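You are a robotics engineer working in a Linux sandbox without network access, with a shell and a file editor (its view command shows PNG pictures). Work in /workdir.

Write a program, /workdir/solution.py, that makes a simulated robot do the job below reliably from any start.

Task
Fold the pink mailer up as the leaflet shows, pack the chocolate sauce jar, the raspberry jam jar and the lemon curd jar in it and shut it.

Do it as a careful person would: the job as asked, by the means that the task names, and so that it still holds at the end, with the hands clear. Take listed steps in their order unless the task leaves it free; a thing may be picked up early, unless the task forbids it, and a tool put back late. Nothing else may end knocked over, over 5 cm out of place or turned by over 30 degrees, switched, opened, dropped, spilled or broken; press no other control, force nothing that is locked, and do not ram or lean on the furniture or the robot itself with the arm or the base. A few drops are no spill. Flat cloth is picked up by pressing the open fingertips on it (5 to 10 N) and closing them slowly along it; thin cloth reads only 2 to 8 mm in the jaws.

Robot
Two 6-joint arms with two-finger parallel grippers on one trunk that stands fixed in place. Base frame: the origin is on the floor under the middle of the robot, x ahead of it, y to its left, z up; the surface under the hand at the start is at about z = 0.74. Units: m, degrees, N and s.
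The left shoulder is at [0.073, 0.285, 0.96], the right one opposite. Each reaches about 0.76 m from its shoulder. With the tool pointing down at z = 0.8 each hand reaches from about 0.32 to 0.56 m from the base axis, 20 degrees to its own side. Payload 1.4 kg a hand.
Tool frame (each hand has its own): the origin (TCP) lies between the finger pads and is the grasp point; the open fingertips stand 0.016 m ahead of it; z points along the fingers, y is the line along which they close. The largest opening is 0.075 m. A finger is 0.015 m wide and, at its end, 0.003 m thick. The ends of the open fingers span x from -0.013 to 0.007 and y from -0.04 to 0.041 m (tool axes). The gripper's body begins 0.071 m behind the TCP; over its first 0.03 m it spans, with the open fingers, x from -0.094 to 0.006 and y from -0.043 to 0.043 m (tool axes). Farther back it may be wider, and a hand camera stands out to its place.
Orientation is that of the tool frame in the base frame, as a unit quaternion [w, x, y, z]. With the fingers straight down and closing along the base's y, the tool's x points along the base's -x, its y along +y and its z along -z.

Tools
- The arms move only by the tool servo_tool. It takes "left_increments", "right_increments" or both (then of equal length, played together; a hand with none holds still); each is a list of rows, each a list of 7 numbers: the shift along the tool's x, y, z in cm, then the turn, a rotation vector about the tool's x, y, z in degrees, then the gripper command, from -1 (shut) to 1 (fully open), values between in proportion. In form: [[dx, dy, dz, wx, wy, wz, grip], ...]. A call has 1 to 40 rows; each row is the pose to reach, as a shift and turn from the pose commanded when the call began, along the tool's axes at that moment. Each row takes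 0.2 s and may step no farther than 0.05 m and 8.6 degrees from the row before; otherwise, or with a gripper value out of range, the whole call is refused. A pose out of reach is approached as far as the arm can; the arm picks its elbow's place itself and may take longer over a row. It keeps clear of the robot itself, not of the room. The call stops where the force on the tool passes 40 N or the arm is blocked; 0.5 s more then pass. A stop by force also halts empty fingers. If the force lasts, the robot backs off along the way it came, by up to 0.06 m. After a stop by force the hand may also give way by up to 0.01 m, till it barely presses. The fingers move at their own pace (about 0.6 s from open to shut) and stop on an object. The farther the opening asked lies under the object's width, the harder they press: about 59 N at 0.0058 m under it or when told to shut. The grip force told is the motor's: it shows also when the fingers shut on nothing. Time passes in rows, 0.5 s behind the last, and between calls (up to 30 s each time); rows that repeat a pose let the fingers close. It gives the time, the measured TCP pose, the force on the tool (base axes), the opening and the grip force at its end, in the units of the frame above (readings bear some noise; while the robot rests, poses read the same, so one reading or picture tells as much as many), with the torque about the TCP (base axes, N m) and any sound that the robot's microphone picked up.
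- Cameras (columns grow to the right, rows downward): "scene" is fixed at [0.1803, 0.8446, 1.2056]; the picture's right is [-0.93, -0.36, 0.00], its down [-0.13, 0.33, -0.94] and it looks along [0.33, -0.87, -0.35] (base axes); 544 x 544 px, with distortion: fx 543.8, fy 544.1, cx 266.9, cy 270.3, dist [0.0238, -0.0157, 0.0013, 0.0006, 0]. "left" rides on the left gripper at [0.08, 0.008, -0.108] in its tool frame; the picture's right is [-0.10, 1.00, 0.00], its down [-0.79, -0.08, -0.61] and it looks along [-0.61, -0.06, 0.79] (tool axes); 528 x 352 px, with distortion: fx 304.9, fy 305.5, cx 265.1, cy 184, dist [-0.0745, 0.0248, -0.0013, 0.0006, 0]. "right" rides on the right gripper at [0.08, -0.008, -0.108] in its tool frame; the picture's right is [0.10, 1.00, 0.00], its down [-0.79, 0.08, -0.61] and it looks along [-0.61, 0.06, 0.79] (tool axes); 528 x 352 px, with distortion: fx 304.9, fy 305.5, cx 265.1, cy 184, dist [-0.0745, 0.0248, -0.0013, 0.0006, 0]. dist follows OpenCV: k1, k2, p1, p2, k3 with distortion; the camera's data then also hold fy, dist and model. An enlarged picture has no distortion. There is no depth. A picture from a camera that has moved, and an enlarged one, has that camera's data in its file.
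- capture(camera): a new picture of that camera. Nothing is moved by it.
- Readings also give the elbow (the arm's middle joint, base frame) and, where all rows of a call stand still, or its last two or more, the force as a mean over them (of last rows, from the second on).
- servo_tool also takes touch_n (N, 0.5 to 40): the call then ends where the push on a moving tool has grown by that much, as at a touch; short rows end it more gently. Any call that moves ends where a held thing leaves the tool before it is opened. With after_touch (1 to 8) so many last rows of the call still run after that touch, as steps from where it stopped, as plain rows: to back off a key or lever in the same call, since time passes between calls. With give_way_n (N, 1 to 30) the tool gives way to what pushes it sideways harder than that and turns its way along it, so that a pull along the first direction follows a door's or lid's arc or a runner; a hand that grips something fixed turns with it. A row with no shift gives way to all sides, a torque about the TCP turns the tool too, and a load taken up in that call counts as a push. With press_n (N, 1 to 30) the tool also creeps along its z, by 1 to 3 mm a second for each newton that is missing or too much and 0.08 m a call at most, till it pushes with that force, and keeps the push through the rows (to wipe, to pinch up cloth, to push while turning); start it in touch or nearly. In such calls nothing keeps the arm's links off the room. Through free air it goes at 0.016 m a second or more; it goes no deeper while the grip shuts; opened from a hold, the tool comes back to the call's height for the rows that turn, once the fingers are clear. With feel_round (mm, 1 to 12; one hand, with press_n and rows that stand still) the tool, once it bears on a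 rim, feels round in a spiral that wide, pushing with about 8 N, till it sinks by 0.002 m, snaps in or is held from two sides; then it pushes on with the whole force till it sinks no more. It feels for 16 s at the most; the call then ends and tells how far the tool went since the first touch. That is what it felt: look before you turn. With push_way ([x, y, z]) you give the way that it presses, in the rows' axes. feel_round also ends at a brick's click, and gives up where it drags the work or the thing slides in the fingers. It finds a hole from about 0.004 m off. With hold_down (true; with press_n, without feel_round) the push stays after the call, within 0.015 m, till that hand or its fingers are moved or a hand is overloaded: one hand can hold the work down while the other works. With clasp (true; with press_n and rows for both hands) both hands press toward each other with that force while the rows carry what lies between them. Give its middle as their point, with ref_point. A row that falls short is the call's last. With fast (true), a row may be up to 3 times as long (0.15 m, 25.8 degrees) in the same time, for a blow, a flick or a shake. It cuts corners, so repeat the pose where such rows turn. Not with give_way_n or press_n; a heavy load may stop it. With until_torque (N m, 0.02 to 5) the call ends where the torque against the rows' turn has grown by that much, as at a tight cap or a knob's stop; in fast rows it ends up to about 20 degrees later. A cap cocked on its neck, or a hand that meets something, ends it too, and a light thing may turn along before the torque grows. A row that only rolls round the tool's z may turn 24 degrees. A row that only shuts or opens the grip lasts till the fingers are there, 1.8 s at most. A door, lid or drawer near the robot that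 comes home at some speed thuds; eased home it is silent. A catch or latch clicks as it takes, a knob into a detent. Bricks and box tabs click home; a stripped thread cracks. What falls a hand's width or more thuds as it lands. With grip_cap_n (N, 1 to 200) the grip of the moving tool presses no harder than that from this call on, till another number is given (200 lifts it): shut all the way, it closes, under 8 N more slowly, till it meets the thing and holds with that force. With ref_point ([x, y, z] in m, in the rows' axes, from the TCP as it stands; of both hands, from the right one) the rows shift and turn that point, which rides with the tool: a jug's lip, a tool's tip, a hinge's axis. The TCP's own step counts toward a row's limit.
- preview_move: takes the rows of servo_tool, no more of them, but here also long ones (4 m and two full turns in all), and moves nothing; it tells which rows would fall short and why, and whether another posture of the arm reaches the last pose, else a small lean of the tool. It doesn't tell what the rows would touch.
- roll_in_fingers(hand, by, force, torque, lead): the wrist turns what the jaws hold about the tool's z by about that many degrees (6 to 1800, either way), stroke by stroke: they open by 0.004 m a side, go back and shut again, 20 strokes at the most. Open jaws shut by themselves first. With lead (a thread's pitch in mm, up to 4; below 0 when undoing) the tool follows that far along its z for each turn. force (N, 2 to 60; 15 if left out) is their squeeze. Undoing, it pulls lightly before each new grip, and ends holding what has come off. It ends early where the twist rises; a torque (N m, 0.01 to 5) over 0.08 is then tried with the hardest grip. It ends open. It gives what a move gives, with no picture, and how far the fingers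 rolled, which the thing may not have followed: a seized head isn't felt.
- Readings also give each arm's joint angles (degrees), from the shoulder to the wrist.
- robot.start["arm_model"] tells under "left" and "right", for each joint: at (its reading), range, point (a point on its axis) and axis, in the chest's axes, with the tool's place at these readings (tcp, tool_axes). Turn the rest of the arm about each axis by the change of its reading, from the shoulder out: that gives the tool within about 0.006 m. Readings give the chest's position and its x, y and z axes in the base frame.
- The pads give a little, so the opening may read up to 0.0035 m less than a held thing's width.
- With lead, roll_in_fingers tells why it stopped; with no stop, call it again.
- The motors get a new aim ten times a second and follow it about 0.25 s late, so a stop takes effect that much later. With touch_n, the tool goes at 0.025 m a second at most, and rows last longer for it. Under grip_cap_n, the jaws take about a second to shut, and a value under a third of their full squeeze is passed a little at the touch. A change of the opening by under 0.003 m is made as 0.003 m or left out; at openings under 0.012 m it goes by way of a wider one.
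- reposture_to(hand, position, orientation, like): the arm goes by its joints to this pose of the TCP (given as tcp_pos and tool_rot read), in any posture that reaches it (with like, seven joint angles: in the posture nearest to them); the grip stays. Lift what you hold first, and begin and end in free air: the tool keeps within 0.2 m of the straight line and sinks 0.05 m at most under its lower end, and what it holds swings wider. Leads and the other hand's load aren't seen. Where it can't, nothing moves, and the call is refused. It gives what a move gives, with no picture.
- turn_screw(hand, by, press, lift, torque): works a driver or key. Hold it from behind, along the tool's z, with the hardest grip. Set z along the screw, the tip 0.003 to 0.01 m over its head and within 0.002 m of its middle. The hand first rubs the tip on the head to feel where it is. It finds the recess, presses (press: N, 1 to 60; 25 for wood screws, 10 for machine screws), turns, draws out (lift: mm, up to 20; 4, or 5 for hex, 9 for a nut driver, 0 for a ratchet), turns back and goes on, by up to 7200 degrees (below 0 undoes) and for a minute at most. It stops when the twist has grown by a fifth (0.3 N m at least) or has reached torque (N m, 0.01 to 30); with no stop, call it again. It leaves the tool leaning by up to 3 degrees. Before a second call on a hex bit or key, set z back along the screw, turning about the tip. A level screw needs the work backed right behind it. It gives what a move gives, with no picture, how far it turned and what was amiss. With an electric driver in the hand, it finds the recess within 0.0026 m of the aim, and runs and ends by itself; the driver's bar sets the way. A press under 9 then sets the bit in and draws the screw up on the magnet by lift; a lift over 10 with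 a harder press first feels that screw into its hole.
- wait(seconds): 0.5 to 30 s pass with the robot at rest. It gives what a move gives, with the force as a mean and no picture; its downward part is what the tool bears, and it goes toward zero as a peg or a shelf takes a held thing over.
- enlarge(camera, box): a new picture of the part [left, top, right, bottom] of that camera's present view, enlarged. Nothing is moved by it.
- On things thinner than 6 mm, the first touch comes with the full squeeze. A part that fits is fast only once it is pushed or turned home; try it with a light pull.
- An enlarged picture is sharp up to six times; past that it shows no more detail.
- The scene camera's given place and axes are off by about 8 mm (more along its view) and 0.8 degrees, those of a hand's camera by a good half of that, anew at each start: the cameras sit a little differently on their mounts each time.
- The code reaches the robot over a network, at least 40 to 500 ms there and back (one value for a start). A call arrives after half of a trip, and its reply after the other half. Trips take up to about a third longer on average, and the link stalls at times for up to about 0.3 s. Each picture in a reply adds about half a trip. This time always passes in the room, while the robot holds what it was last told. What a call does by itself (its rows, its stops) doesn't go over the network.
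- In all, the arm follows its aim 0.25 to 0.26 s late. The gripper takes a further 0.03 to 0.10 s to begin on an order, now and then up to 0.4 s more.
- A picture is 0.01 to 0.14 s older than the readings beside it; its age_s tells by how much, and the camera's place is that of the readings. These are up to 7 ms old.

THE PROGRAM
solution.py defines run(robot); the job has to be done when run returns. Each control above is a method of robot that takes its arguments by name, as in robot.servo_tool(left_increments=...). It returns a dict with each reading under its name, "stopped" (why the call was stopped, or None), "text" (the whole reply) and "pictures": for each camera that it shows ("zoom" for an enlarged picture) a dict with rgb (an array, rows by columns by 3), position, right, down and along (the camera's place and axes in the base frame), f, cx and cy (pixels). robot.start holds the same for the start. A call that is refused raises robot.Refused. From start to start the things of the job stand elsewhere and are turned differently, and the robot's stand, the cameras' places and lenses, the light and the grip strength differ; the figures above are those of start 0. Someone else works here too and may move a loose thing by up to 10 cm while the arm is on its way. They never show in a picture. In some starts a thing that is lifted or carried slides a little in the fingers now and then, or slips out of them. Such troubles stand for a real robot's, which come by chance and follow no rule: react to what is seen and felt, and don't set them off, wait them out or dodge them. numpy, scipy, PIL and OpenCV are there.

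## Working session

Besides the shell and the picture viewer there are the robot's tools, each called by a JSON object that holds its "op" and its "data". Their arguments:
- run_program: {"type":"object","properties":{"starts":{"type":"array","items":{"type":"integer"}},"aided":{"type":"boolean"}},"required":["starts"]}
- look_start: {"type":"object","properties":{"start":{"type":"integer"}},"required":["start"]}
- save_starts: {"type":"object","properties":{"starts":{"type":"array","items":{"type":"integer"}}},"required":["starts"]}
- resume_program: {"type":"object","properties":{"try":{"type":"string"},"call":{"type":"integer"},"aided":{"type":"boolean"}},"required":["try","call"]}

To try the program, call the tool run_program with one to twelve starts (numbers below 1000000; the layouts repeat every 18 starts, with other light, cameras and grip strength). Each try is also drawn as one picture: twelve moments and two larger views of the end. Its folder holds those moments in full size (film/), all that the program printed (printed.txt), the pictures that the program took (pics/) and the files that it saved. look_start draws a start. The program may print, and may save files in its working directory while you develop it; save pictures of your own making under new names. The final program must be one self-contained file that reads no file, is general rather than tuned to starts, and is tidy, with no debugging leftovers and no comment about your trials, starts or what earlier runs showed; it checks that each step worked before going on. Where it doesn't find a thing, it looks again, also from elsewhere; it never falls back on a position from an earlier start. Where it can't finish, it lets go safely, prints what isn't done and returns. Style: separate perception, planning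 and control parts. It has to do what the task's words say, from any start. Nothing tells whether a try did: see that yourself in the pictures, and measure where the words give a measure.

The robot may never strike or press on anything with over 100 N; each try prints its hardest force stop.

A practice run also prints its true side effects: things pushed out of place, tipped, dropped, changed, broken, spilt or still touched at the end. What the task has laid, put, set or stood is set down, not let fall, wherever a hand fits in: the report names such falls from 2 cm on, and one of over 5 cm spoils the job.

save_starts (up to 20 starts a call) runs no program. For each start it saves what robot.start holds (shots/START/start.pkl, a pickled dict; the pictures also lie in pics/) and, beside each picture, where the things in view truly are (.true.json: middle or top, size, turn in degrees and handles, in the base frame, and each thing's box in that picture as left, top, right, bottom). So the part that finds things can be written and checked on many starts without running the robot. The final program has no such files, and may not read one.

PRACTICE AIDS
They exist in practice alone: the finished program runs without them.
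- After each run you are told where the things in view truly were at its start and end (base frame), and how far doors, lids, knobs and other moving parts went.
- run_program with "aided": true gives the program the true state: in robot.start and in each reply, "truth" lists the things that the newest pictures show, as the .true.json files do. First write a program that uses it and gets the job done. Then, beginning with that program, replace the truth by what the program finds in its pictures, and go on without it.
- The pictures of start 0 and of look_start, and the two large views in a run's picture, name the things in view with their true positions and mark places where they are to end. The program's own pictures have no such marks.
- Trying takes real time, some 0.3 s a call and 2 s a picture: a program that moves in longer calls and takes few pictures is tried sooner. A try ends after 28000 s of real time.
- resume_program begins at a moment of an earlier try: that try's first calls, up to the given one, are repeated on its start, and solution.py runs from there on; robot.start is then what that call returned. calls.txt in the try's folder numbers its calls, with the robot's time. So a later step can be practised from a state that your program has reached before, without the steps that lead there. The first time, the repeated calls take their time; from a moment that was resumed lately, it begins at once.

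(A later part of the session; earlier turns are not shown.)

```bash
cd /workdir && cat dev/s3_plan.py
```

```text
from s2_see import *

# ----------------------------------------------------------------------------------------------
# Planning: where the work is done, and ways through free air
# ----------------------------------------------------------------------------------------------
SLANTED = Mailer((355, -30, -120))      # the right hand gets at the flat front wall here,
CREASING = Mailer((320, -20, -110))     # under the far end of the lid here,
LOCKING = Mailer((358, 45, -90))        # both hands can lean on the side walls here,
HOME = Mailer((350, 45, -90))           # and get at everything else here
MIDDLE = Mailer((345, 0, -90))
STAND = (155, 855)                      # the robot keeps its hands out of the space behind this x and below this z
REST = ((-250, -20, 200), 60, 15)
OVERVIEWS = [((-130, -30, 235), 90, 0, -12), ((-170, 20, 245), 45, 10, 5), ((-140, 30, 230), 80, 10, -10)]
CALIBRATION_VIEWS = [((-100, 50, 110), 110, -20, -30), ((10, -30, 170), 120, 20, -15), ((-60, -40, 180), 90, 15, 10),
                     ((-220, 30, 240), 0, 25, 5), ((-100, 50, 150), -10, 20, -10), ((-90, 20, 110), -20, 0, 15)]
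LOOKOUTS = [((-125, -65, 150), 85, 22, -33), ((-175, 15, 170), 15, 42, 10)]
INSIDE_VIEW = ((-115, -25, 190), 10, 12, 8)
JAR_LOOKOUTS = [[((-290, -40, 205), 90, -6, 0), ((-290, -20, 250), 90, 20, 0)],
                [((-270, 0, 250), 125, 12, 0), ((-250, 0, 250), 55, 12, 0)], [((-240, -40, 250), 160, -5, 0), OVERVIEWS[0]]]


class Skyline:
    """Height map of what stands on the table, grown by a margin."""
    CELL, ORIGIN, SHAPE, MARGIN = 5., np.array([0, -700]), (180, 280), 20

    def __init__(self, points, floor=0):
        heights = np.full(self.SHAPE, TABLE + floor, np.float32)
        heights[:int(STAND[0] / self.CELL)] = max(STAND[1] + self.MARGIN, TABLE + floor)
        np.maximum.at(heights, self.cells(points), points[:, 2] + self.MARGIN)
        self.heights = cv2.dilate(heights, cv2.getStructuringElement(cv2.MORPH_ELLIPSE, (9, 9)))

    def cells(self, points):
        return tuple(np.clip(np.round((points[:, :2] - self.ORIGIN) / self.CELL).astype(int), 0, np.array(self.SHAPE) - 1).T)

    def lack(self, side, pose, opening, laden=False):
        """How far the hand has to rise from the pose to be above everything."""
        points = hand_points(side, pose, opening)
        if laden:
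            points = np.r_[points, pose[:3, 3] + block((-16, 0, 16), (-16, 0, 16), [-GRIP_HEIGHT])]
        return (self.heights[self.cells(points)] - points[:, 2]).max()

    def route(self, side, angles, pose, opening, laden=False):
        """Poses from the joint angles to above the pose, in one arc over what lies between."""
        way = [arm_chain(side, q)[0] for q in np.linspace(angles, joints_for(side, pose)[0], 9)]
        heights = np.array([p[2, 3] for p in way])
        needed = np.pad(heights + [self.lack(side, p, opening, laden) for p in way], 1, 'edge')
        needed = np.maximum(heights, np.max([needed[:-2], needed[1:-1], needed[2:]], axis=0))
        arc = np.minimum(np.maximum.accumulate(needed), np.maximum.accumulate(needed[::-1])[::-1])
        return [shifted(p, UP * rise) for p, rise in zip(way, arc - heights)]


def ease(side, pose, opening=0):
    """Like comfort, but also counting how far the hand keeps from the robot's stand and from the table's right end."""
    points = hand_points(side, pose, opening)
    stand = (points[:, ::2] - STAND).max(1).min()
    end = points[:, 1].min() - min(-400, pose[1, 3] - 50)
    return min(comfort(side, pose), stand / 2, end / 2)


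def lookout(mailer):
    """The place, near the mailer's, about which the hands can be posed to look at it."""
    return Mailer(np.clip(mailer.place, (350, -20, -90), (380, 50, -90)))


def stations(begin, end, step):
    return np.linspace(begin, end, int(np.ceil(np.max(np.abs(np.subtract(end, begin)) / step))) + 1)


def lookup(table, key):
    return [np.interp(key, list(table), column) for column in zip(*table.values())]


def backed(pose, by):
    return nudge(pose, (0, 0, -by, 0, 0, 0))


# ----------------------------------------------------------------------------------------------
# Planning: strokes on the card
# ----------------------------------------------------------------------------------------------
HEEL = np.array([4, 0, 16.])            # the corner of the fingertips that touches first when the hand is pitched
FINGER_SIDE = np.array([-19, 0, 0.])    # on the fingers' slanted sides
LID_PITCH = 30                          # hands that work at the lid together lean apart by this much

# Ways to hold the card down: (point, head, pitch, roll), opening, force.
ON_BACK_WALL = ((-65, 100, CARD), 45, 35, -20), 0, 14
ON_FLAP = ((-219, 0, CARD), 0, 28, 0), 70, 18

# Ways to press on the card and drag it: (x, y, head, pitch); the fingers creep on it by a share of the way.
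ON_BLANK = [(*spot, *bearing) for spot in ((-200, 0), (-195, 25), (-145, 30), (-126, 86))
            for bearing in ((20, 25), (50, 25), (20, 10), (70, 10))]
IN_TRAY = [(-15, 0, 0, 15)]
DRAG_CREEP = .12

# Pushes that fold one crease: force (below 0 on the inner face), and angle -> (x, y on the panel, head, pitch, roll).
PUSHES = {
    'front': (3.5, {55: (-35, -101, 10, 15, 12), 95: (-35, -101, 10, 15, 5), 125: (-35, -106, 10, 15, 0),
                    165: (-35, -106, 10, 15, 10)}),
    'front ear': (1.3, {-22: (-141, -73, 0, 25, 15), 10: (-141, -72, 0, 32, 20), 45: (-141, -75, 0, 42, 8),
                        90: (-141, -78, 0, 42, 0), 135: (-141, -75, 0, 28, -8), 170: (-141, -71, 0, 15, -16)}),
    'back ear': (1.3, {-22: (-141, 73, 125, -27, -28), 10: (-141, 72, 125, -22, -36), 45: (-141, 75, 130, -16, -40),
                       90: (-141, 78, 145, -9, -38), 135: (-141, 76, 152, -8, -42), 170: (-141, 72, 155, -8, -43)}),
    'lid': (-2.3, {-60: (-70, 205, 60, 25, 5), -40: (-70, 205, 60, 30, 10), -20: (-70, 205, 60, 38, 15),
                   0: (-70, 205, 60, 45, 20)}),
    'wing': (2.8, {-22: (-131, 172, 90, 0, -40), 10: (-131, 172, 90, 10, -40), 45: (-131, 172, 90, 20, -35),
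                   90: (-131, 172, 90, 30, -30), 135: (-131, 172, 90, 40, -20), 170: (-131, 172, 90, 45, -10)})}

# The back wall's angle -> (flex of the lid, x, y on the card, head, pitch, roll).
BACK_STROKE = {10: (7, -70, 246, 90, 10, -42), 40: (7, -64, 246, 90, 15, -42), 70: (7, -62, 246, 90, 15, -42),
               100: (7, -62, 246, 85, 3, -42), 104: (7, -62, 238, 45, 18, -32), 107: (5, -62, 190, 15, 15, -20),
               110: (3, -62, 136, 10, 15, -18), 150: (3, -62, 136, 10, 15, -5)}

# The sum of a side flap's three angles -> (these angles, x on the card, opening, pitch, roll).
SIDE_CREASES = ('outer wall', 'wall top', 'inner wall')
SIDE_STROKE = {14: (12, 1, 1, 216, 0, 15, -45), 54: (45, 5, 4, 216, 0, 20, -45), 84: (75, 5, 4, 216, 0, 25, -40),
               117: (91, 16, 12, 216, 20, 30, -25), 152: (91, 50, 12, 216, 55, 32, -12), 187: (91, 84, 13, 216, 72, 32, 0),
               202: (90, 85, 27, 216, 66, 32, 0), 215: (90, 87, 38, 221, 56, 32, 0), 240: (90, 88, 62, 230, 41, 32, 0),
               250: (90, 88, 72, 229, 30, 32, 0)}


def sprung(angle):
    """Where a crease comes to rest after it has been folded that far."""
    return .63 * (angle - 18 * np.sign(angle))


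def drag_poses(side, mailer, place, spots):
    """Poses, from here to the place, of a hand that presses on the card where it best can, and creeps on it."""
    stops = [mailer.at(mailer.place + share * (place - mailer.place)) for share in np.linspace(-DRAG_CREEP, 1 + DRAG_CREEP, 6)]
    ways = [[m.hand(side, (x, y, CARD), head, pitch, 0, HEEL) for m in stops] for x, y, head, pitch in spots]
    return max(ways, key=lambda way: min(12, *(min(ease(side, pose), (pose[0, 3] - 210) / 2) for pose in way)))


def flip_goal(side, mailer, roll, opening, jaw, down=0, push=0, share=1., rise=0):
    """One fingertip stands by the front wall's crease; the other, rolled up about it, is at the wall's edge."""
    at = finger_tip(1, opening) + (4, 0, 0)
    pose = mailer.hand(side, (25, -50.5, CARD + rise), 0, 18, -roll, at)
    return Goal(pose, jaw, mailer.vector(side, (0, push, -down)), at * (1, -side * share, 1))


def front_pinch(side, mailer, x, angle, radius=32, pitch=18, down=0, jaw=0):
    """A pinch on the front wall, `radius` from its crease, when the wall stands at the angle."""
    point = mailer.but({'front': angle}).point('front', (x, -56.5 - radius, 0))
    pose = mailer.hand(side, point, 0, pitch, 90 - angle - mailer.angles['base'], HEEL)
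    return Goal(pose, jaw, -down * UP, HEEL + (0, 0, radius))


def push_goal(side, mailer, name, angle, load=0):
    force, stroke = PUSHES[name]
    x, y, *bearing = lookup(stroke, angle)
    return mailer.but({named(side, name): angle}).against(side, name, (x, y), *bearing, abs(force) * load, face=np.sign(force))


def back_goal(side, mailer, angle, load=0):
    flex, x, y, *bearing = lookup(BACK_STROKE, angle)
    name = 'tuck' if y > 229 else 'lid' if y > 120 else 'back'
    folded = mailer.but({'base': 0, 'back': angle, 'lid': min(flex, flex * load), 'tuck': 0})
    return folded.against(side, name, (x, y), *bearing, load * 180 / (y - 56.5))


def side_goal(side, mailer, fold, load=0):
    """The inner finger on the side flap, whose three creases together are folded that far."""
    *angles, x, jaw, pitch, roll = lookup(SIDE_STROKE, fold)
    folded = mailer.but({part(side, name): angle for name, angle in zip(SIDE_CREASES, angles)})
    return folded.against(side, 'inner wall', (-x, 0), 90, pitch, roll, load, jaw, finger_tip(-1, jaw) + (3, 0, 0))


def hook_path(side, mailer, goal, height):
    """From beside the card to a goal under one of its panels, with the fingertip no lower than the height."""
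    pose = shifted(goal.pose, UP * max(0, TABLE + height - apply(goal.pose, goal.at)[2]))
    return [Goal(shifted(pose, mailer.vector(side, shift)), goal.jaw) for shift in ((-35, 10, 55), (-38, 0, 4), (0, 0, 0))]


def ear_press(side, mailer, share, aside=0, down=0, rise=0):
    """The fingers' slanted sides on the upper edges of both ears; closing them by this share draws the walls upright."""
    lean = max(80 - mailer.angles['back'], 0)
    y, z, jaw = lookup({0: (6 + aside + .7 * lean, 62 + .15 * lean, 45), 1: (aside / 2, 52, 23)}, share)
    pose = mailer.hand(side, (-100, y, z + rise), 180, -34, 0, FINGER_SIDE)
    rear = np.array([0, side * (jaw / 2 + 2.5), 0])
    return Goal(pose, jaw, mailer.vector(side, (0, -1.5 * (share > 0), -down)), FINGER_SIDE + rear / (1 + (share > 0)))


def wall_prop(side, mailer, angle, load=0):
    """The outer finger of the open hand on the outer wall, the inner one above a flap that is already curled."""
    jaw, roll = lookup({50: (72, -45), 90: (56, -25)}, angle)
    folded = mailer.but({part(side, 'outer wall'): angle})
    return folded.against(side, 'outer wall', (-153, 0), 90, 32, roll, load, jaw, finger_tip(1, jaw) + (3, 0, 0))


def wall_clamp(side, mailer, jaw, height, pitch=47, down=0):
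    """The fingers astride the doubled side wall, so aslant that the palm comes to lie on it."""
    pose = mailer.hand(side, (-98, (pitch - 32) * 2.6, height), 90, pitch, 0, HEEL)
    return Goal(pose, jaw, -down * UP, (0, 0, -71))


def tuck_pinch(side, mailer, lid, tuck, jaw=0, down=0):
    folded = mailer.but({'lid': lid, 'tuck': tuck})
    pose = folded.hand(side, folded.point('tuck', (-50, 246, 0)), 0, 35, lid + tuck, HEEL)
    return Goal(pose, jaw, mailer.vector(side, (0, *(-down * polar(90 + lid)))), (4, 0, 32))


def straddle(side, mailer, lid, tuck, push=0, down=0, wide=0):
    """One fingertip on the tuck and the other on the lid or, `wide` open, above it."""
    folded = mailer.but({'lid': lid, 'tuck': tuck})
    front, rear = folded.point('tuck', (-15, 271, -CARD / 2)), folded.point('lid', (-15, 196, -CARD / 2))
    roll = np.degrees(np.arctan2(*(rear - front)[:0:-1]))
    jaw = wide or min(norm(rear - front), OPENING)
    at = finger_tip(-1, jaw) + (3, 0, 0)
    pose = mailer.hand(side, front, 0, LID_PITCH, max(roll, np.interp(lid, (-25, 45), (14, 4))), at)
    return Goal(pose, jaw, mailer.vector(side, (0, push, -down)), at * (1, -side, 1))


def lid_press(side, mailer, lid, roll, jaw, down):
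    """The rear fingertip on the lid."""
    at = finger_tip(1, jaw) + (3, 0, 0)
    pose = mailer.hand(side, mailer.but({'lid': lid}).point('lid', (-15, 196, -CARD / 2)), 0, LID_PITCH, roll, at)
    return Goal(pose, jaw, -down * UP, at * (1, -side, 1))


def backstop(side, mailer, y, z):
    """The open hand behind the box, its near finger at y."""
    return mailer.hand(side, (-25, y + 22 + OPENING / 2, z), 0, LID_PITCH, 0, HEEL)


# ----------------------------------------------------------------------------------------------
# Planning: jars
# ----------------------------------------------------------------------------------------------
GRIP_HEIGHT = 24.
OVER_WALL = 100.                        # lifted by this much, a jar clears the walls even if it has slid down in the fingers
SLOTS = [(-48, 11), (0, -11), (48, 11)]
UPRIGHT, ASLANT = (25, 30, 36), (25, 30, 36, 45)        # pitches of a hand that fit in the box, and all that are used
PARKING = np.array([(x, y) for x in range(260, 501, 10) for y in (*range(-340, -200, 10), *range(200, 411, 10))], float)


def jar_cloud(place):
    ring = JAR_RADIUS * polar(np.arange(0, 360, 30)).T
    return np.array([(x, y, z) for x, y in ring for z in (0, JAR_HEIGHT / 2, JAR_HEIGHT)]) + (*place, TABLE)


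def free_slot(slot, taken):
    """The place in the box nearest to the slot that leaves room beside the jars in it."""
    spots = np.array(block(range(-54, 55), range(-12, 13), [0]))[:, :2]
    room = np.min([np.full(len(spots), 51), *(norm(spots - other) for other in taken)], axis=0)
    return spots[np.argmax(3 * room - norm(spots - slot))]


def jar_side(place):
    return LEFT if place[1] > 0 else RIGHT


def jar_grasp(side, place, things, pitches):
    """The best pose in which to hold a jar that stands at the place among other things, and the reach left over."""
    things = cKDTree(things)

    def rated(head, pitch):
        pose = frame(hand_rotation(head, pitch), (*place, TABLE + GRIP_HEIGHT))
        room = things.query(hand_points(side, pose, OPENING), distance_upper_bound=20)[0].min()
        reach = min(ease(side, shifted(pose, rise * UP), OPENING) for rise in (0, 60))
        return min(reach, 8) + min(room, 20) / 2 - abs(head) / 45 - pitch / 10, pose, reach
    return max((rated(head, pitch) for head in range(-90, 91, 15) for pitch in pitches), key=lambda r: r[0])[1:]


def pitch_of(pose):
    return np.degrees(np.arccos(-pose[2, 2]))


def needed_room(mailer):
    """Points of the table that the card or a low hand passes over, from now on."""
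    legs = [(mailer, SLANTED, {}), (SLANTED, CREASING, {}), (CREASING, HOME, {'back': 80})]
    points = [Mailer(p, angles).cloud()[::2] for a, b, angles in legs for p in stations(a.place, b.place, (25, 25, 5))]
    hands = [(RIGHT, goal) for goal in hook_path(RIGHT, CREASING, back_goal(RIGHT, CREASING, 8), 6)]
    for side in BOTH:
        hands += [(side, goal) for goal in hook_path(side, HOME, side_goal(side, HOME, 14), 8)]
        hands += [(side, push_goal(side, HOME.but({'back': 60}), 'back ear', angle)) for angle in (-25, 10, 45)]
    points = np.concatenate(points + [hand_points(side, goal.pose, 0) for side, goal in hands])
    return cKDTree(points[points[:, 2] < TABLE + JAR_HEIGHT + 10, :2])


def handy(place):
    """Whether a jar can be taken there with a hand that fits in the box."""
    return jar_grasp(jar_side(place), place, np.zeros((1, 3)), UPRIGHT)[1] > 3


def parking_spot(place, others, room):
    """Where a jar should wait, out of the way and within easy reach."""
    spots = PARKING[np.sign(PARKING[:, 1]) == np.sign(place[1])]
    free = np.min([room.query(spots)[0], *(norm(spots - other) - 35 for other in others)], axis=0)
    return spots[np.argmax(np.minimum(free, JAR_RADIUS + 40) - norm(spots - place) / 30)]
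```

```bash
cd /workdir && cat dev/s2_see.py
```

```text
from s1_geom import *

# ----------------------------------------------------------------------------------------------
# Perception
# ----------------------------------------------------------------------------------------------


def sample(image, pixels):
    grid = np.atleast_3d(pixels.astype(np.float32)) if pixels.ndim == 3 else pixels.astype(np.float32)[None]
    values = cv2.remap(image, grid[..., 0], grid[..., 1], cv2.INTER_LINEAR, borderValue=0)
    return values if pixels.ndim == 3 else values[0]


def camera_pose(picture):
    axes = Rotation.from_matrix(np.c_[picture['right'], picture['down'], picture['along']]).as_matrix()
    return frame(axes, np.array(picture['position']) * 1000)


class View:
    """A hand camera's picture, prepared for finding things in it."""

    def __init__(self, picture, camera, mount, opening):
        self.rgb, self.camera = picture['rgb'], camera
        self.focal = np.array([picture['f'], picture.get('fy', picture['f'])])
        self.centre = np.array([picture['cx'], picture['cy']])
        self.distortion = np.array(picture.get('dist', np.zeros(5)), float)
        image = cv2.GaussianBlur(self.rgb.astype(np.float32), (0, 0), .8) + 4
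        self.red, self.blue = np.log(image[..., 0] / image[..., 1]), np.log(image[..., 2] / image[..., 1])
        self.lit = ramp(image[..., 0], 45, 70)
        self.pink = ramp(np.minimum(self.red + 1.5 * self.blue, 2 * self.red), .02, .14) * ramp(self.red, 1.15, .95) * self.lit
        self.slope = cv2.Sobel(image, cv2.CV_32F, 1, 0) / 8, cv2.Sobel(image, cv2.CV_32F, 0, 1) / 8
        self.light = image.mean(2)
        self.clear = np.ones(self.pink.shape, np.float32)
        bar = [(x, y, z) for x in (6, -94) for y in (-62, 62) for z in (-62, -75)]
        for solid in [(FINGER + (0, opening / 2, 0)) * (1, which, 1) for which in (1, -1)] + [bar]:
            self.hide(apply(inverse(mount), solid))

    def hide(self, corners):
        """Leave out what a convex solid, given in the camera's frame, covers."""
        corners = corners[corners[:, 2] > 10]
        if not len(corners):
            return
        hull = cv2.convexHull(self.project(corners).astype(np.int32))
        cv2.fillConvexPoly(self.clear, hull, 0)
        cv2.polylines(self.clear, [hull], True, 0, 13)

    def without(self, solids):
        """The same view, less what the convex solids cover."""
        view = copy.copy(self)
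        view.clear = self.clear.copy()
        for solid in solids:
            view.hide(apply(inverse(self.camera), solid))
        return view

    def project(self, points):
        x, y = np.moveaxis(points[..., :2] / np.maximum(points[..., 2:], 5), -1, 0)
        k1, k2, p1, p2, k3 = self.distortion
        r = np.minimum(x * x + y * y, 2)
        return np.stack([x * k + 2 * p1 * x * y + p2 * (r + 2 * x * x),
                         y * k + p1 * (r + 2 * y * y) + 2 * p2 * x * y], -1) * self.focal + self.centre

    def pixels(self, points):
        return self.project(apply(inverse(self.camera), points))

    def card_edges(self, pixels, normals, reach):
        """Along each normal: offsets, and how much each looks like an edge with pink card behind it."""
        steps = np.arange(-reach - 3., reach + 4)
        at = pixels[:, None] + steps[None, :, None] * normals[:, None]
        gx, gy = (sample(slope, at) for slope in self.slope)
        nx, ny = normals[:, None, None, 0], normals[:, None, None, 1]
        across, along, pink = norm(gx * nx + gy * ny), norm(gx * ny - gy * nx), sample(self.pink, at)
        before, here, after = across[:, 2:-4], across[:, 3:-3], across[:, 4:-2]
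        contrast = np.maximum(here - 1.5 * along[:, 3:-3], 0) / (sample(self.light, at)[:, 3:-3] + 25)
        weight = ((here >= before) * (here > after) * pink[:, :-6] * (1 - .4 * pink[:, 5:-1])
                  * contrast ** 2 / (contrast ** 2 + .04 ** 2) * sample(self.clear, at)[:, 3:-3])
        return steps[3:-3] + np.clip((after - before) / (4 * here - 2 * before - 2 * after + 1e-6), -.5, .5), weight


class Rim:
    """The part of the card's cut edges and folded corners that a camera (posed in the mailer's frame) should see."""

    def __init__(self, view, camera, angles):
        frames, eye, to_camera = panel_frames(angles), camera[:3, 3], inverse(camera)
        facing = np.sign(((eye - frames[:, :3, 3]) * frames[:, :3, 2]).sum(1))
        flat = RIM_POINT + np.outer(np.where(RIM_NEIGHBOUR < 0, facing[RIM_PANEL], -.7), UP * CARD / 2)
        points = placed(frames, RIM_PANEL, flat)
        pixels = view.project(apply(to_camera, points))
        along, out = (view.project(apply(to_camera, placed(frames, RIM_PANEL, flat + d))) - pixels for d in (RIM_ALONG, RIM_OUT))
        length = norm(along) + 1e-9
        normals = along[:, ::-1] * (1, -1) / length[:, None]
        outward = (normals * out).sum(1)
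        keep = (apply(to_camera, points)[:, 2] > 40) & (np.abs(outward) > .12) & (sample(view.clear, pixels) > .99)
        bent = np.array([abs(angles.get(name, 0)) > 25 for name in NAMES])
        keep &= (RIM_NEIGHBOUR < 0) | bent[RIM_PANEL] & (facing[RIM_PANEL] != facing[RIM_NEIGHBOUR])
        keep[keep] = in_sight(frames, eye, points[keep], RIM_PANEL[keep])
        self.view, self.panel, self.flat, self.pixels = view, RIM_PANEL[keep], flat[keep], pixels[keep]
        self.normals, self.length = (normals * np.sign(outward)[:, None])[keep], np.minimum(length, 1.5)[keep]

    def matches(self, sigma):
        """Offsets of nearby picture edges from each rim point, and their weights."""
        if not len(self.panel):
            return np.zeros((0, 1)), np.zeros((0, 1))
        offsets, weights = self.view.card_edges(self.pixels, self.normals, int(2.5 * sigma + 1))
        return offsets, weights * np.exp(-.5 * (offsets / sigma) ** 2)

    def support(self, sigma=1.5):
        return self.matches(sigma)[1].max(1)

    def agreement(self, names=NAMES):
        """Share of the named panels' visible rim that lies on a picture edge."""
        weight = self.length * np.isin(self.panel, [NAMES.index(name) for name in names])
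        return (weight * ramp(self.support(), .1, .3)).sum() / (weight.sum() + 5)

    def motion(self, camera, frames):
        moved = self.view.project(apply(inverse(camera), placed(frames, self.panel, self.flat)))
        return ((moved - self.pixels) * self.normals).sum(1)


def align(views, model, spread, sigmas=(7, 5, 3.5, 2.5, 1.7, 1.2, 1, 1)):
    """Fit x, of prior 0 +- spread, so that model(x) = (cameras, angles) lays the rim on the pictures' edges."""
    x, prior = np.zeros(len(spread)), np.diag(1 / np.square(spread, dtype=float))
    for sigma in sigmas:
        information, pull = prior.copy(), -prior @ x
        cameras, angles = model(x)
        varied = [(c, panel_frames(a)) for c, a in map(model, x + .05 * np.eye(len(x)))]
        for k, view in enumerate(views):
            rim = Rim(view, cameras[k], angles)
            offsets, weights = rim.matches(sigma)
            total = weights.sum(1)
            weight = rim.length * total / (total + .25) / (2 * sigma) ** 2
            slope = np.array([rim.motion(c[k], frames) / .05 for c, frames in varied])
            information += (slope * weight) @ slope.T
            pull += slope @ (weight * (weights * offsets).sum(1) / (total + 1e-9))
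        x += np.linalg.solve(information, pull)
    return x, information


def locate_camera(view, mailer):
    """Pose of a camera in the mailer's frame from one picture of it, when its reading is degrees off."""
    camera = inverse(mailer.pose) @ view.camera
    rim = Rim(view, camera, mailer.angles)
    if len(rim.panel) < 60:
        return None
    weights = view.card_edges(rim.pixels, rim.normals, 70)[1].astype(np.float32)
    weights = cv2.blur(cv2.dilate(weights, np.ones((1, 5))), (5, 1)) * rim.length[:, None]
    slope = np.array([rim.motion(nudge(camera, np.r_[0, 0, 0, e * .1]), panel_frames(mailer.angles)) / .1 for e in np.eye(3)])
    wide = np.arange(-9, 9.1, .5)
    turns = np.stack(np.meshgrid(wide, wide, np.arange(-7.5, 7.6, 1.5)), -1).reshape(-1, 3)
    columns = np.clip(np.round(turns @ slope).astype(int) + 70, 0, 140)
    camera = nudge(camera, np.r_[0, 0, 0, turns[weights[np.arange(len(weights)), columns].sum(1).argmax()]])
    x, information = align([view], lambda x: ([nudge(camera, x)], mailer.angles), [20, 20, 20, 5, 5, 5], (7, 7, 5, 5, 3.5, 2.5, 1.7, 1.2, 1, 1))
    camera = nudge(camera, x)
    return (camera, information) if Rim(view, camera, mailer.angles).agreement() > .7 else None


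def search_mailer(views, angles, centre, span):
    """Coarse search for the place (x, y, yaw) at which the card's shape covers the pink in the pictures."""
    frames = panel_frames(angles)
    inside = placed(frames, FACE_PANEL[::3], FACE_POINT[::3])
    halo = RIM_POINT[::6] + 14 * RIM_OUT[::6]
    free = panel_at(halo[:, :2]) < 0
    halo = placed(frames, RIM_PANEL[::6][free], halo[free])
    halo = halo[halo[:, 2] < 8]
    points, signs = np.r_[inside, halo], np.r_[np.ones(len(inside)), -np.ones(len(halo))]
    evidence = [cv2.blur(view.clear * (2 * view.pink - 1), (5, 5)) for view in views]
    best, span = np.array(centre, float), np.array(span, float)
    for step in (np.array([16, 16, 7.]), np.array([5, 5, 2.])):
        xs, ys, yaws = (c + np.arange(-(s // d), s // d + 1) * d for c, s, d in zip(best, span, step))
        shifts = np.stack(np.meshgrid(xs, ys, [0.]), -1).reshape(-1, 1, 3)
        found = []
        for yaw in yaws:
            world = apply(on_table(0, 0, yaw), points) + shifts
            score = sum(sample(e, view.pixels(world)) for e, view in zip(evidence, views)) @ signs
            found.append((score.max(), *shifts[score.argmax(), 0, :2], yaw))
        best, span = np.array(max(found)[1:]), step * 1.3
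    return best


class Fit:
    """A state of the mailer, the cameras' poses in its frame, and how well they explain the views."""

    def __init__(self, views, mailer, cameras=None, sigma=1.5):
        self.views, self.mailer = views, mailer
        self.cameras = cameras or [inverse(mailer.pose) @ view.camera for view in views]
        outline = placed(panel_frames(mailer.angles), OUTLINE_PANEL, OUTLINE_POINT)
        edges, rim_length, pink, lit, area = 0, 0, 0, 0, 0
        for view, camera in zip(views, self.cameras):
            rim = Rim(view, camera, mailer.angles)
            edges, rim_length = edges + rim.length @ ramp(rim.support(sigma), .05, .35), rim_length + rim.length.sum()
            pixels, shape = np.round(view.project(apply(inverse(camera), outline))).astype(np.int32), np.zeros(view.pink.shape, np.uint8)
            for number in range(len(NAMES)):
                cv2.fillPoly(shape, [pixels[OUTLINE_PANEL == number]], 1)
            seen = shape * view.clear
            pink, lit, area = pink + (seen * view.pink).sum(), lit + (seen * view.lit).sum(), area + seen.sum()
        self.agreement, self.cover = edges / (rim_length + 20), pink / (lit + .3 * (area - lit) + 500)
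        self.score = edges - .4 * rim_length + (2 * pink - area) / 50

    @property
    def sound(self):
        return self.agreement > .6 and self.cover > .85

    def refined(self, loose, spread=(12, 12, 5)):
        """With the place, the cameras and the creases in `loose` (name -> degrees of doubt) laid on the edges."""
        start, n = self.mailer, 3 + len(loose)

        def believed(x):
            return Mailer(start.place + x[:3], {**start.angles, **{name: start.angles[name] + d for name, d in zip(loose, x[3:n])}})

        def model(x):
            m = believed(x)
            return [inverse(m.pose) @ nudge(view.camera, x[n + 6 * k:]) for k, view in enumerate(self.views)], m.angles
        x, _ = align(self.views, model, [*spread, *loose.values(), *[1, 1, 1, .25, .25, .25] * len(self.views)])
        return Fit(self.views, believed(x), model(x)[0])

    def scanned(self, names):
        """With the named creases at the angles, of all that they can take, that score best."""
        mailer = self.mailer
        for group, (low, high) in CREASE_RANGES.items():
            if group[0] in names:
                states = [mailer] + [mailer.but(dict.fromkeys(group, a) | ({'base': a * (a < 28)} if 'back' in group else {}))
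                                     for a in np.arange(low, high, 6. / len(group))]
                mailer = max(states, key=lambda state: Fit(self.views, state, self.cameras, 3.5).score)
        return Fit(self.views, mailer, self.cameras)


CREASE_RANGES = {('front',): (0, 100), ('back',): (0, 100), ('lid',): (-42, 95), ('tuck',): (0, 110)} | {
    tuple(part(side, name) for name in group): limits for side in BOTH for group, limits in (
        (['outer wall'], (0, 95)), (['wall top', 'inner wall'], (0, 92)), (['front ear'], (-12, 120)), (['back ear'], (-12, 120)),
        (['wing'], (0, 120)))}


def recognise(views, mailer, doubts):
    """The state that best explains the views, from a guess in which the creases in `doubts` may be far off."""
    def polish(fit):
        angles = fit.mailer.angles
        return fit.refined({name: 6 if name in doubts else 3 for name in NAMES if angles[name] or name in doubts})

    def better(*fits):
        return max(fits, key=lambda fit: fit.score)
    best = polish(Fit(views, mailer))
    for names, span in ((doubts, (32, 32, 14)), (NAMES, (130, 130, 42)), (NAMES, (32, 32, 14))):
        if not best.sound or best.agreement < .8:
            guess = mailer if names is doubts else best.mailer
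            best = better(best, polish(Fit(views, guess.at(search_mailer(views, guess.angles, guess.place, span)))))
        scanned = best.scanned(names)
        if scanned.mailer is not best.mailer:
            best = better(best, polish(scanned))
        if best.sound and best.agreement > .73:
            break
    return best


def wall_angles(views, mailer):
    """How the front and back walls stand, nearly upright, in views from the side."""
    loose = {'front': 5, 'back': 5} | {part(side, 'outer wall'): 5 for side in BOTH}
    angles = Fit(views, mailer).refined(loose, (3, 3, 1.2)).mailer.angles
    return angles['front'] - 1.5, angles['back'] + .6       # the card's thickness shifts the edges that are seen


def jar_tint(view, name):
    """How much each pixel looks like the jar (None: like anything but the table), by its colour beside the table's."""
    wood = (view.clear > .5) & (view.blue < -.25) & (view.blue > -.6) & (view.red > .12)
    table = np.median(np.dstack([view.red, view.blue, view.light])[wood], axis=0) if wood.sum() > 3000 else (.25, -.38, 130)
    red, blue = view.red - table[0], view.blue - table[1]
    if name is None:
        return ramp(np.hypot(1.5 * red + .4 * blue, .8 * blue), .1, .22)
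    if 'lemon' in name:
        return ramp(-blue - red, .25, .6) * ramp(red, -.4, -.3)
    if 'raspberry' in name:
        return ramp(red, .45, .75) * ramp(blue, .15, .3)
    return ramp(red + blue, .1, .2) * ramp(blue, .3, .22) * ramp(red, .02, .08) * ramp(red, .45, .35) * ramp(view.light / table[2], 1.2, .9)


def lid_fit(view, tint, near, height):
    """The place by `near` at which the far edge of a jar's lid lies best on the picture, and how well."""
    ways = np.c_[polar(np.arange(0, 360, 12)).T, np.zeros(30)]
    away = np.r_[near, height] - view.camera[:3, 3]
    ways = ways[ways @ away > -.25 * norm(away[:2]) - .05 * norm(away)]
    centres = np.array(block(near[0] + np.arange(-18, 19.), near[1] + np.arange(-18, 19.), [height]))[:, None]
    edge = view.pixels(centres + LID_RADIUS * ways)
    out = view.pixels(centres + (LID_RADIUS + 1) * ways) - edge
    inner, outer = (edge + by * out / norm(out)[..., None] for by in (-1.6, 1.6))
    colour = np.dstack([view.red, view.blue, .5 * np.log(view.light)])
    step = norm(sample(colour, inner) - sample(colour, outer))
    seen = sample(view.clear, outer)
    score = (step / (step + .12) * (1 - .7 * sample(tint, outer)) * (.6 + .4 * sample(tint, inner)) * seen).sum(1) / (seen.sum(1) + 3)
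    return score.max(), centres[score.argmax(), 0, :2]


def find_jar(views, name, sure, centre=(450, 0), span=(300, 620), floor=TABLE):
    """Where the jar stands, within `span` of the centre; None if no view shows it."""
    height, cell = floor + LID_HEIGHT, 3.
    grid = np.stack(np.meshgrid(*(c + np.arange(-s - 36, s + 37, cell) for c, s in zip(centre, span)), [height]), -1)[:, :, 0]
    radius = cell * np.hypot(*np.mgrid[-12:13, -12:13])
    disc, ring = radius < 20, (radius > 29) & (radius < 36)
    found = [(0, None)]
    for view in views:
        tint = jar_tint(view, name)
        near = norm(grid - view.camera[:3, 3]) < 3 * (view.camera[2, 3] - height)
        plan = sample(tint * view.clear, view.pixels(grid)) * near * (apply(inverse(view.camera), grid)[..., 2] > 40)
        blobs = cv2.filter2D(plan.astype(np.float32), -1, disc / disc.sum() - ring / ring.sum())[12:-12, 12:-12]
        for _ in range(2):
            row, column = np.unravel_index(blobs.argmax(), blobs.shape)
            if blobs[row, column] > .08:
                score, place = lid_fit(view, tint, grid[row + 12, column + 12, :2], height)
                found.append((score * min(.5 + blobs[row, column], 1), place))
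            cv2.circle(blobs, (int(column), int(row)), 14, 0, -1)
    score, place = max(found, key=lambda f: f[0])
    note('   jar', name, '%.2f' % score, place)
    return place if score > sure else None


def jar_stands(view, place):
    """Whether a close view shows a jar at the place."""
    score, seen = lid_fit(view, jar_tint(view, None), place, TABLE + JAR_HEIGHT - 2)
    note('   close look %.2f' % score, seen - place)
    return score > .25 and norm(seen - place) < 12


def fit_mount(views, mount):
    """How a camera sits off its nominal mount, from the silhouette of the open fingers; with its information."""
    image = cv2.GaussianBlur(np.mean([view.rgb[..., 0] for view in views], 0).astype(np.float32), (0, 0), .7)
    points, ways, hands = [], [], []
    for which in (1, -1):
        for line in FINGER_SILHOUETTE:
            for a, b in zip(np.array(line[:-1]) * (1, which, 1), np.array(line[1:]) * (1, which, 1)):
                for share in np.linspace(.2, .85, int(np.clip(norm(b - a) / 3, 3, 10))):
                    points.append(a + (b - a) * share), ways.append((b - a) / norm(b - a)), hands.append(which)
    points, ways = np.array(points), np.array(ways)

    def pixels(x, points=points):
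        return views[0].project(apply(inverse(nudge(mount, x)), points))
    x, prior = np.zeros(6), np.diag(1 / np.square([3, 3, 5.5, .45, .45, .45]))
    along = pixels(x, points + ways) - pixels(x)
    normals = along[:, ::-1] * (-1, 1) * (np.array(hands) / norm(along))[:, None]

    def contrast(x):
        return np.clip(sample(image, pixels(x) + 3 * normals) - sample(image, pixels(x) - 3 * normals), -60, 60).sum()
    x = max((np.array([a, b, c, 0, 0, 0.]) for a in range(-11, 12) for b in range(-11, 12) for c in (-10, 0, 10)), key=contrast)
    for reach in (7, 6, 5, 4, 3, 3, 2, 2):
        steps = np.arange(-reach, reach + .01, .25)
        at = pixels(x)[:, None] + steps[None, :, None] * normals[:, None]
        rise = np.maximum(sample(image, at + .5 * normals[:, None]) - sample(image, at - .5 * normals[:, None]), 0)
        offset = (rise ** 2 * steps).sum(1) / ((rise ** 2).sum(1) + 1e-6)
        weight = 2 * (rise.max(1) > 6) / (1 + (3 * offset / reach) ** 2)
        slope = np.array([((pixels(x + .01 * e) - pixels(x)) * normals).sum(1) / .01 for e in np.eye(6)])
        information = prior + (slope * weight) @ slope.T
        x = x + np.linalg.solve(information, slope @ (weight * offset) - prior @ x)
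    return x, information


def whitener(information, floor):
    return np.linalg.cholesky(np.linalg.inv(np.linalg.inv(information) + np.diag(np.square(floor)))).T


def solve_calibration(sightings, mounts, mount_fits, mailer):
    """Joint offsets and camera mounts of both arms, and the place of the blank that they looked at.

    A sighting is (side, joint angles, camera pose in the mailer's frame, its information).
    """
    weights = [whitener(s[3], [.7, .7, .7, .15, .15, .15]) for s in sightings]
    mount_weights = {side: whitener(fit[1], [.5, .5, .5, .05, .05, .05]) for side, fit in mount_fits.items()}

    def unpack(x):
        return x[:3], {LEFT: x[3:9], RIGHT: x[9:15]}, {LEFT: x[15:21], RIGHT: x[21:27]}

    def errors(x):
        shift, offsets, tilts = unpack(x)
        to_mailer = inverse(on_table(*(mailer.place + shift)))
        return [weight @ difference(camera, to_mailer @ nudge(arm_chain(side, angles + offsets[side])[0] @ mounts[side], tilts[side]))
                for (side, angles, camera, _), weight in zip(sightings, weights)]

    def residuals(x):
        tilts = unpack(x)[2]
        return np.concatenate([*errors(x), x[3:15] / 1.6, *(mount_weights[s] @ (tilts[s] - mount_fits[s][0]) for s in tilts)])
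    x = least_squares(residuals, np.r_[np.zeros(15), mount_fits[LEFT][0], mount_fits[RIGHT][0]], max_nfev=6).x
    shift, offsets, tilts = unpack(x)
    return offsets, {side: nudge(mounts[side], tilts[side]) for side in tilts}, Mailer(mailer.place + shift), norm(np.array(errors(x)))
```

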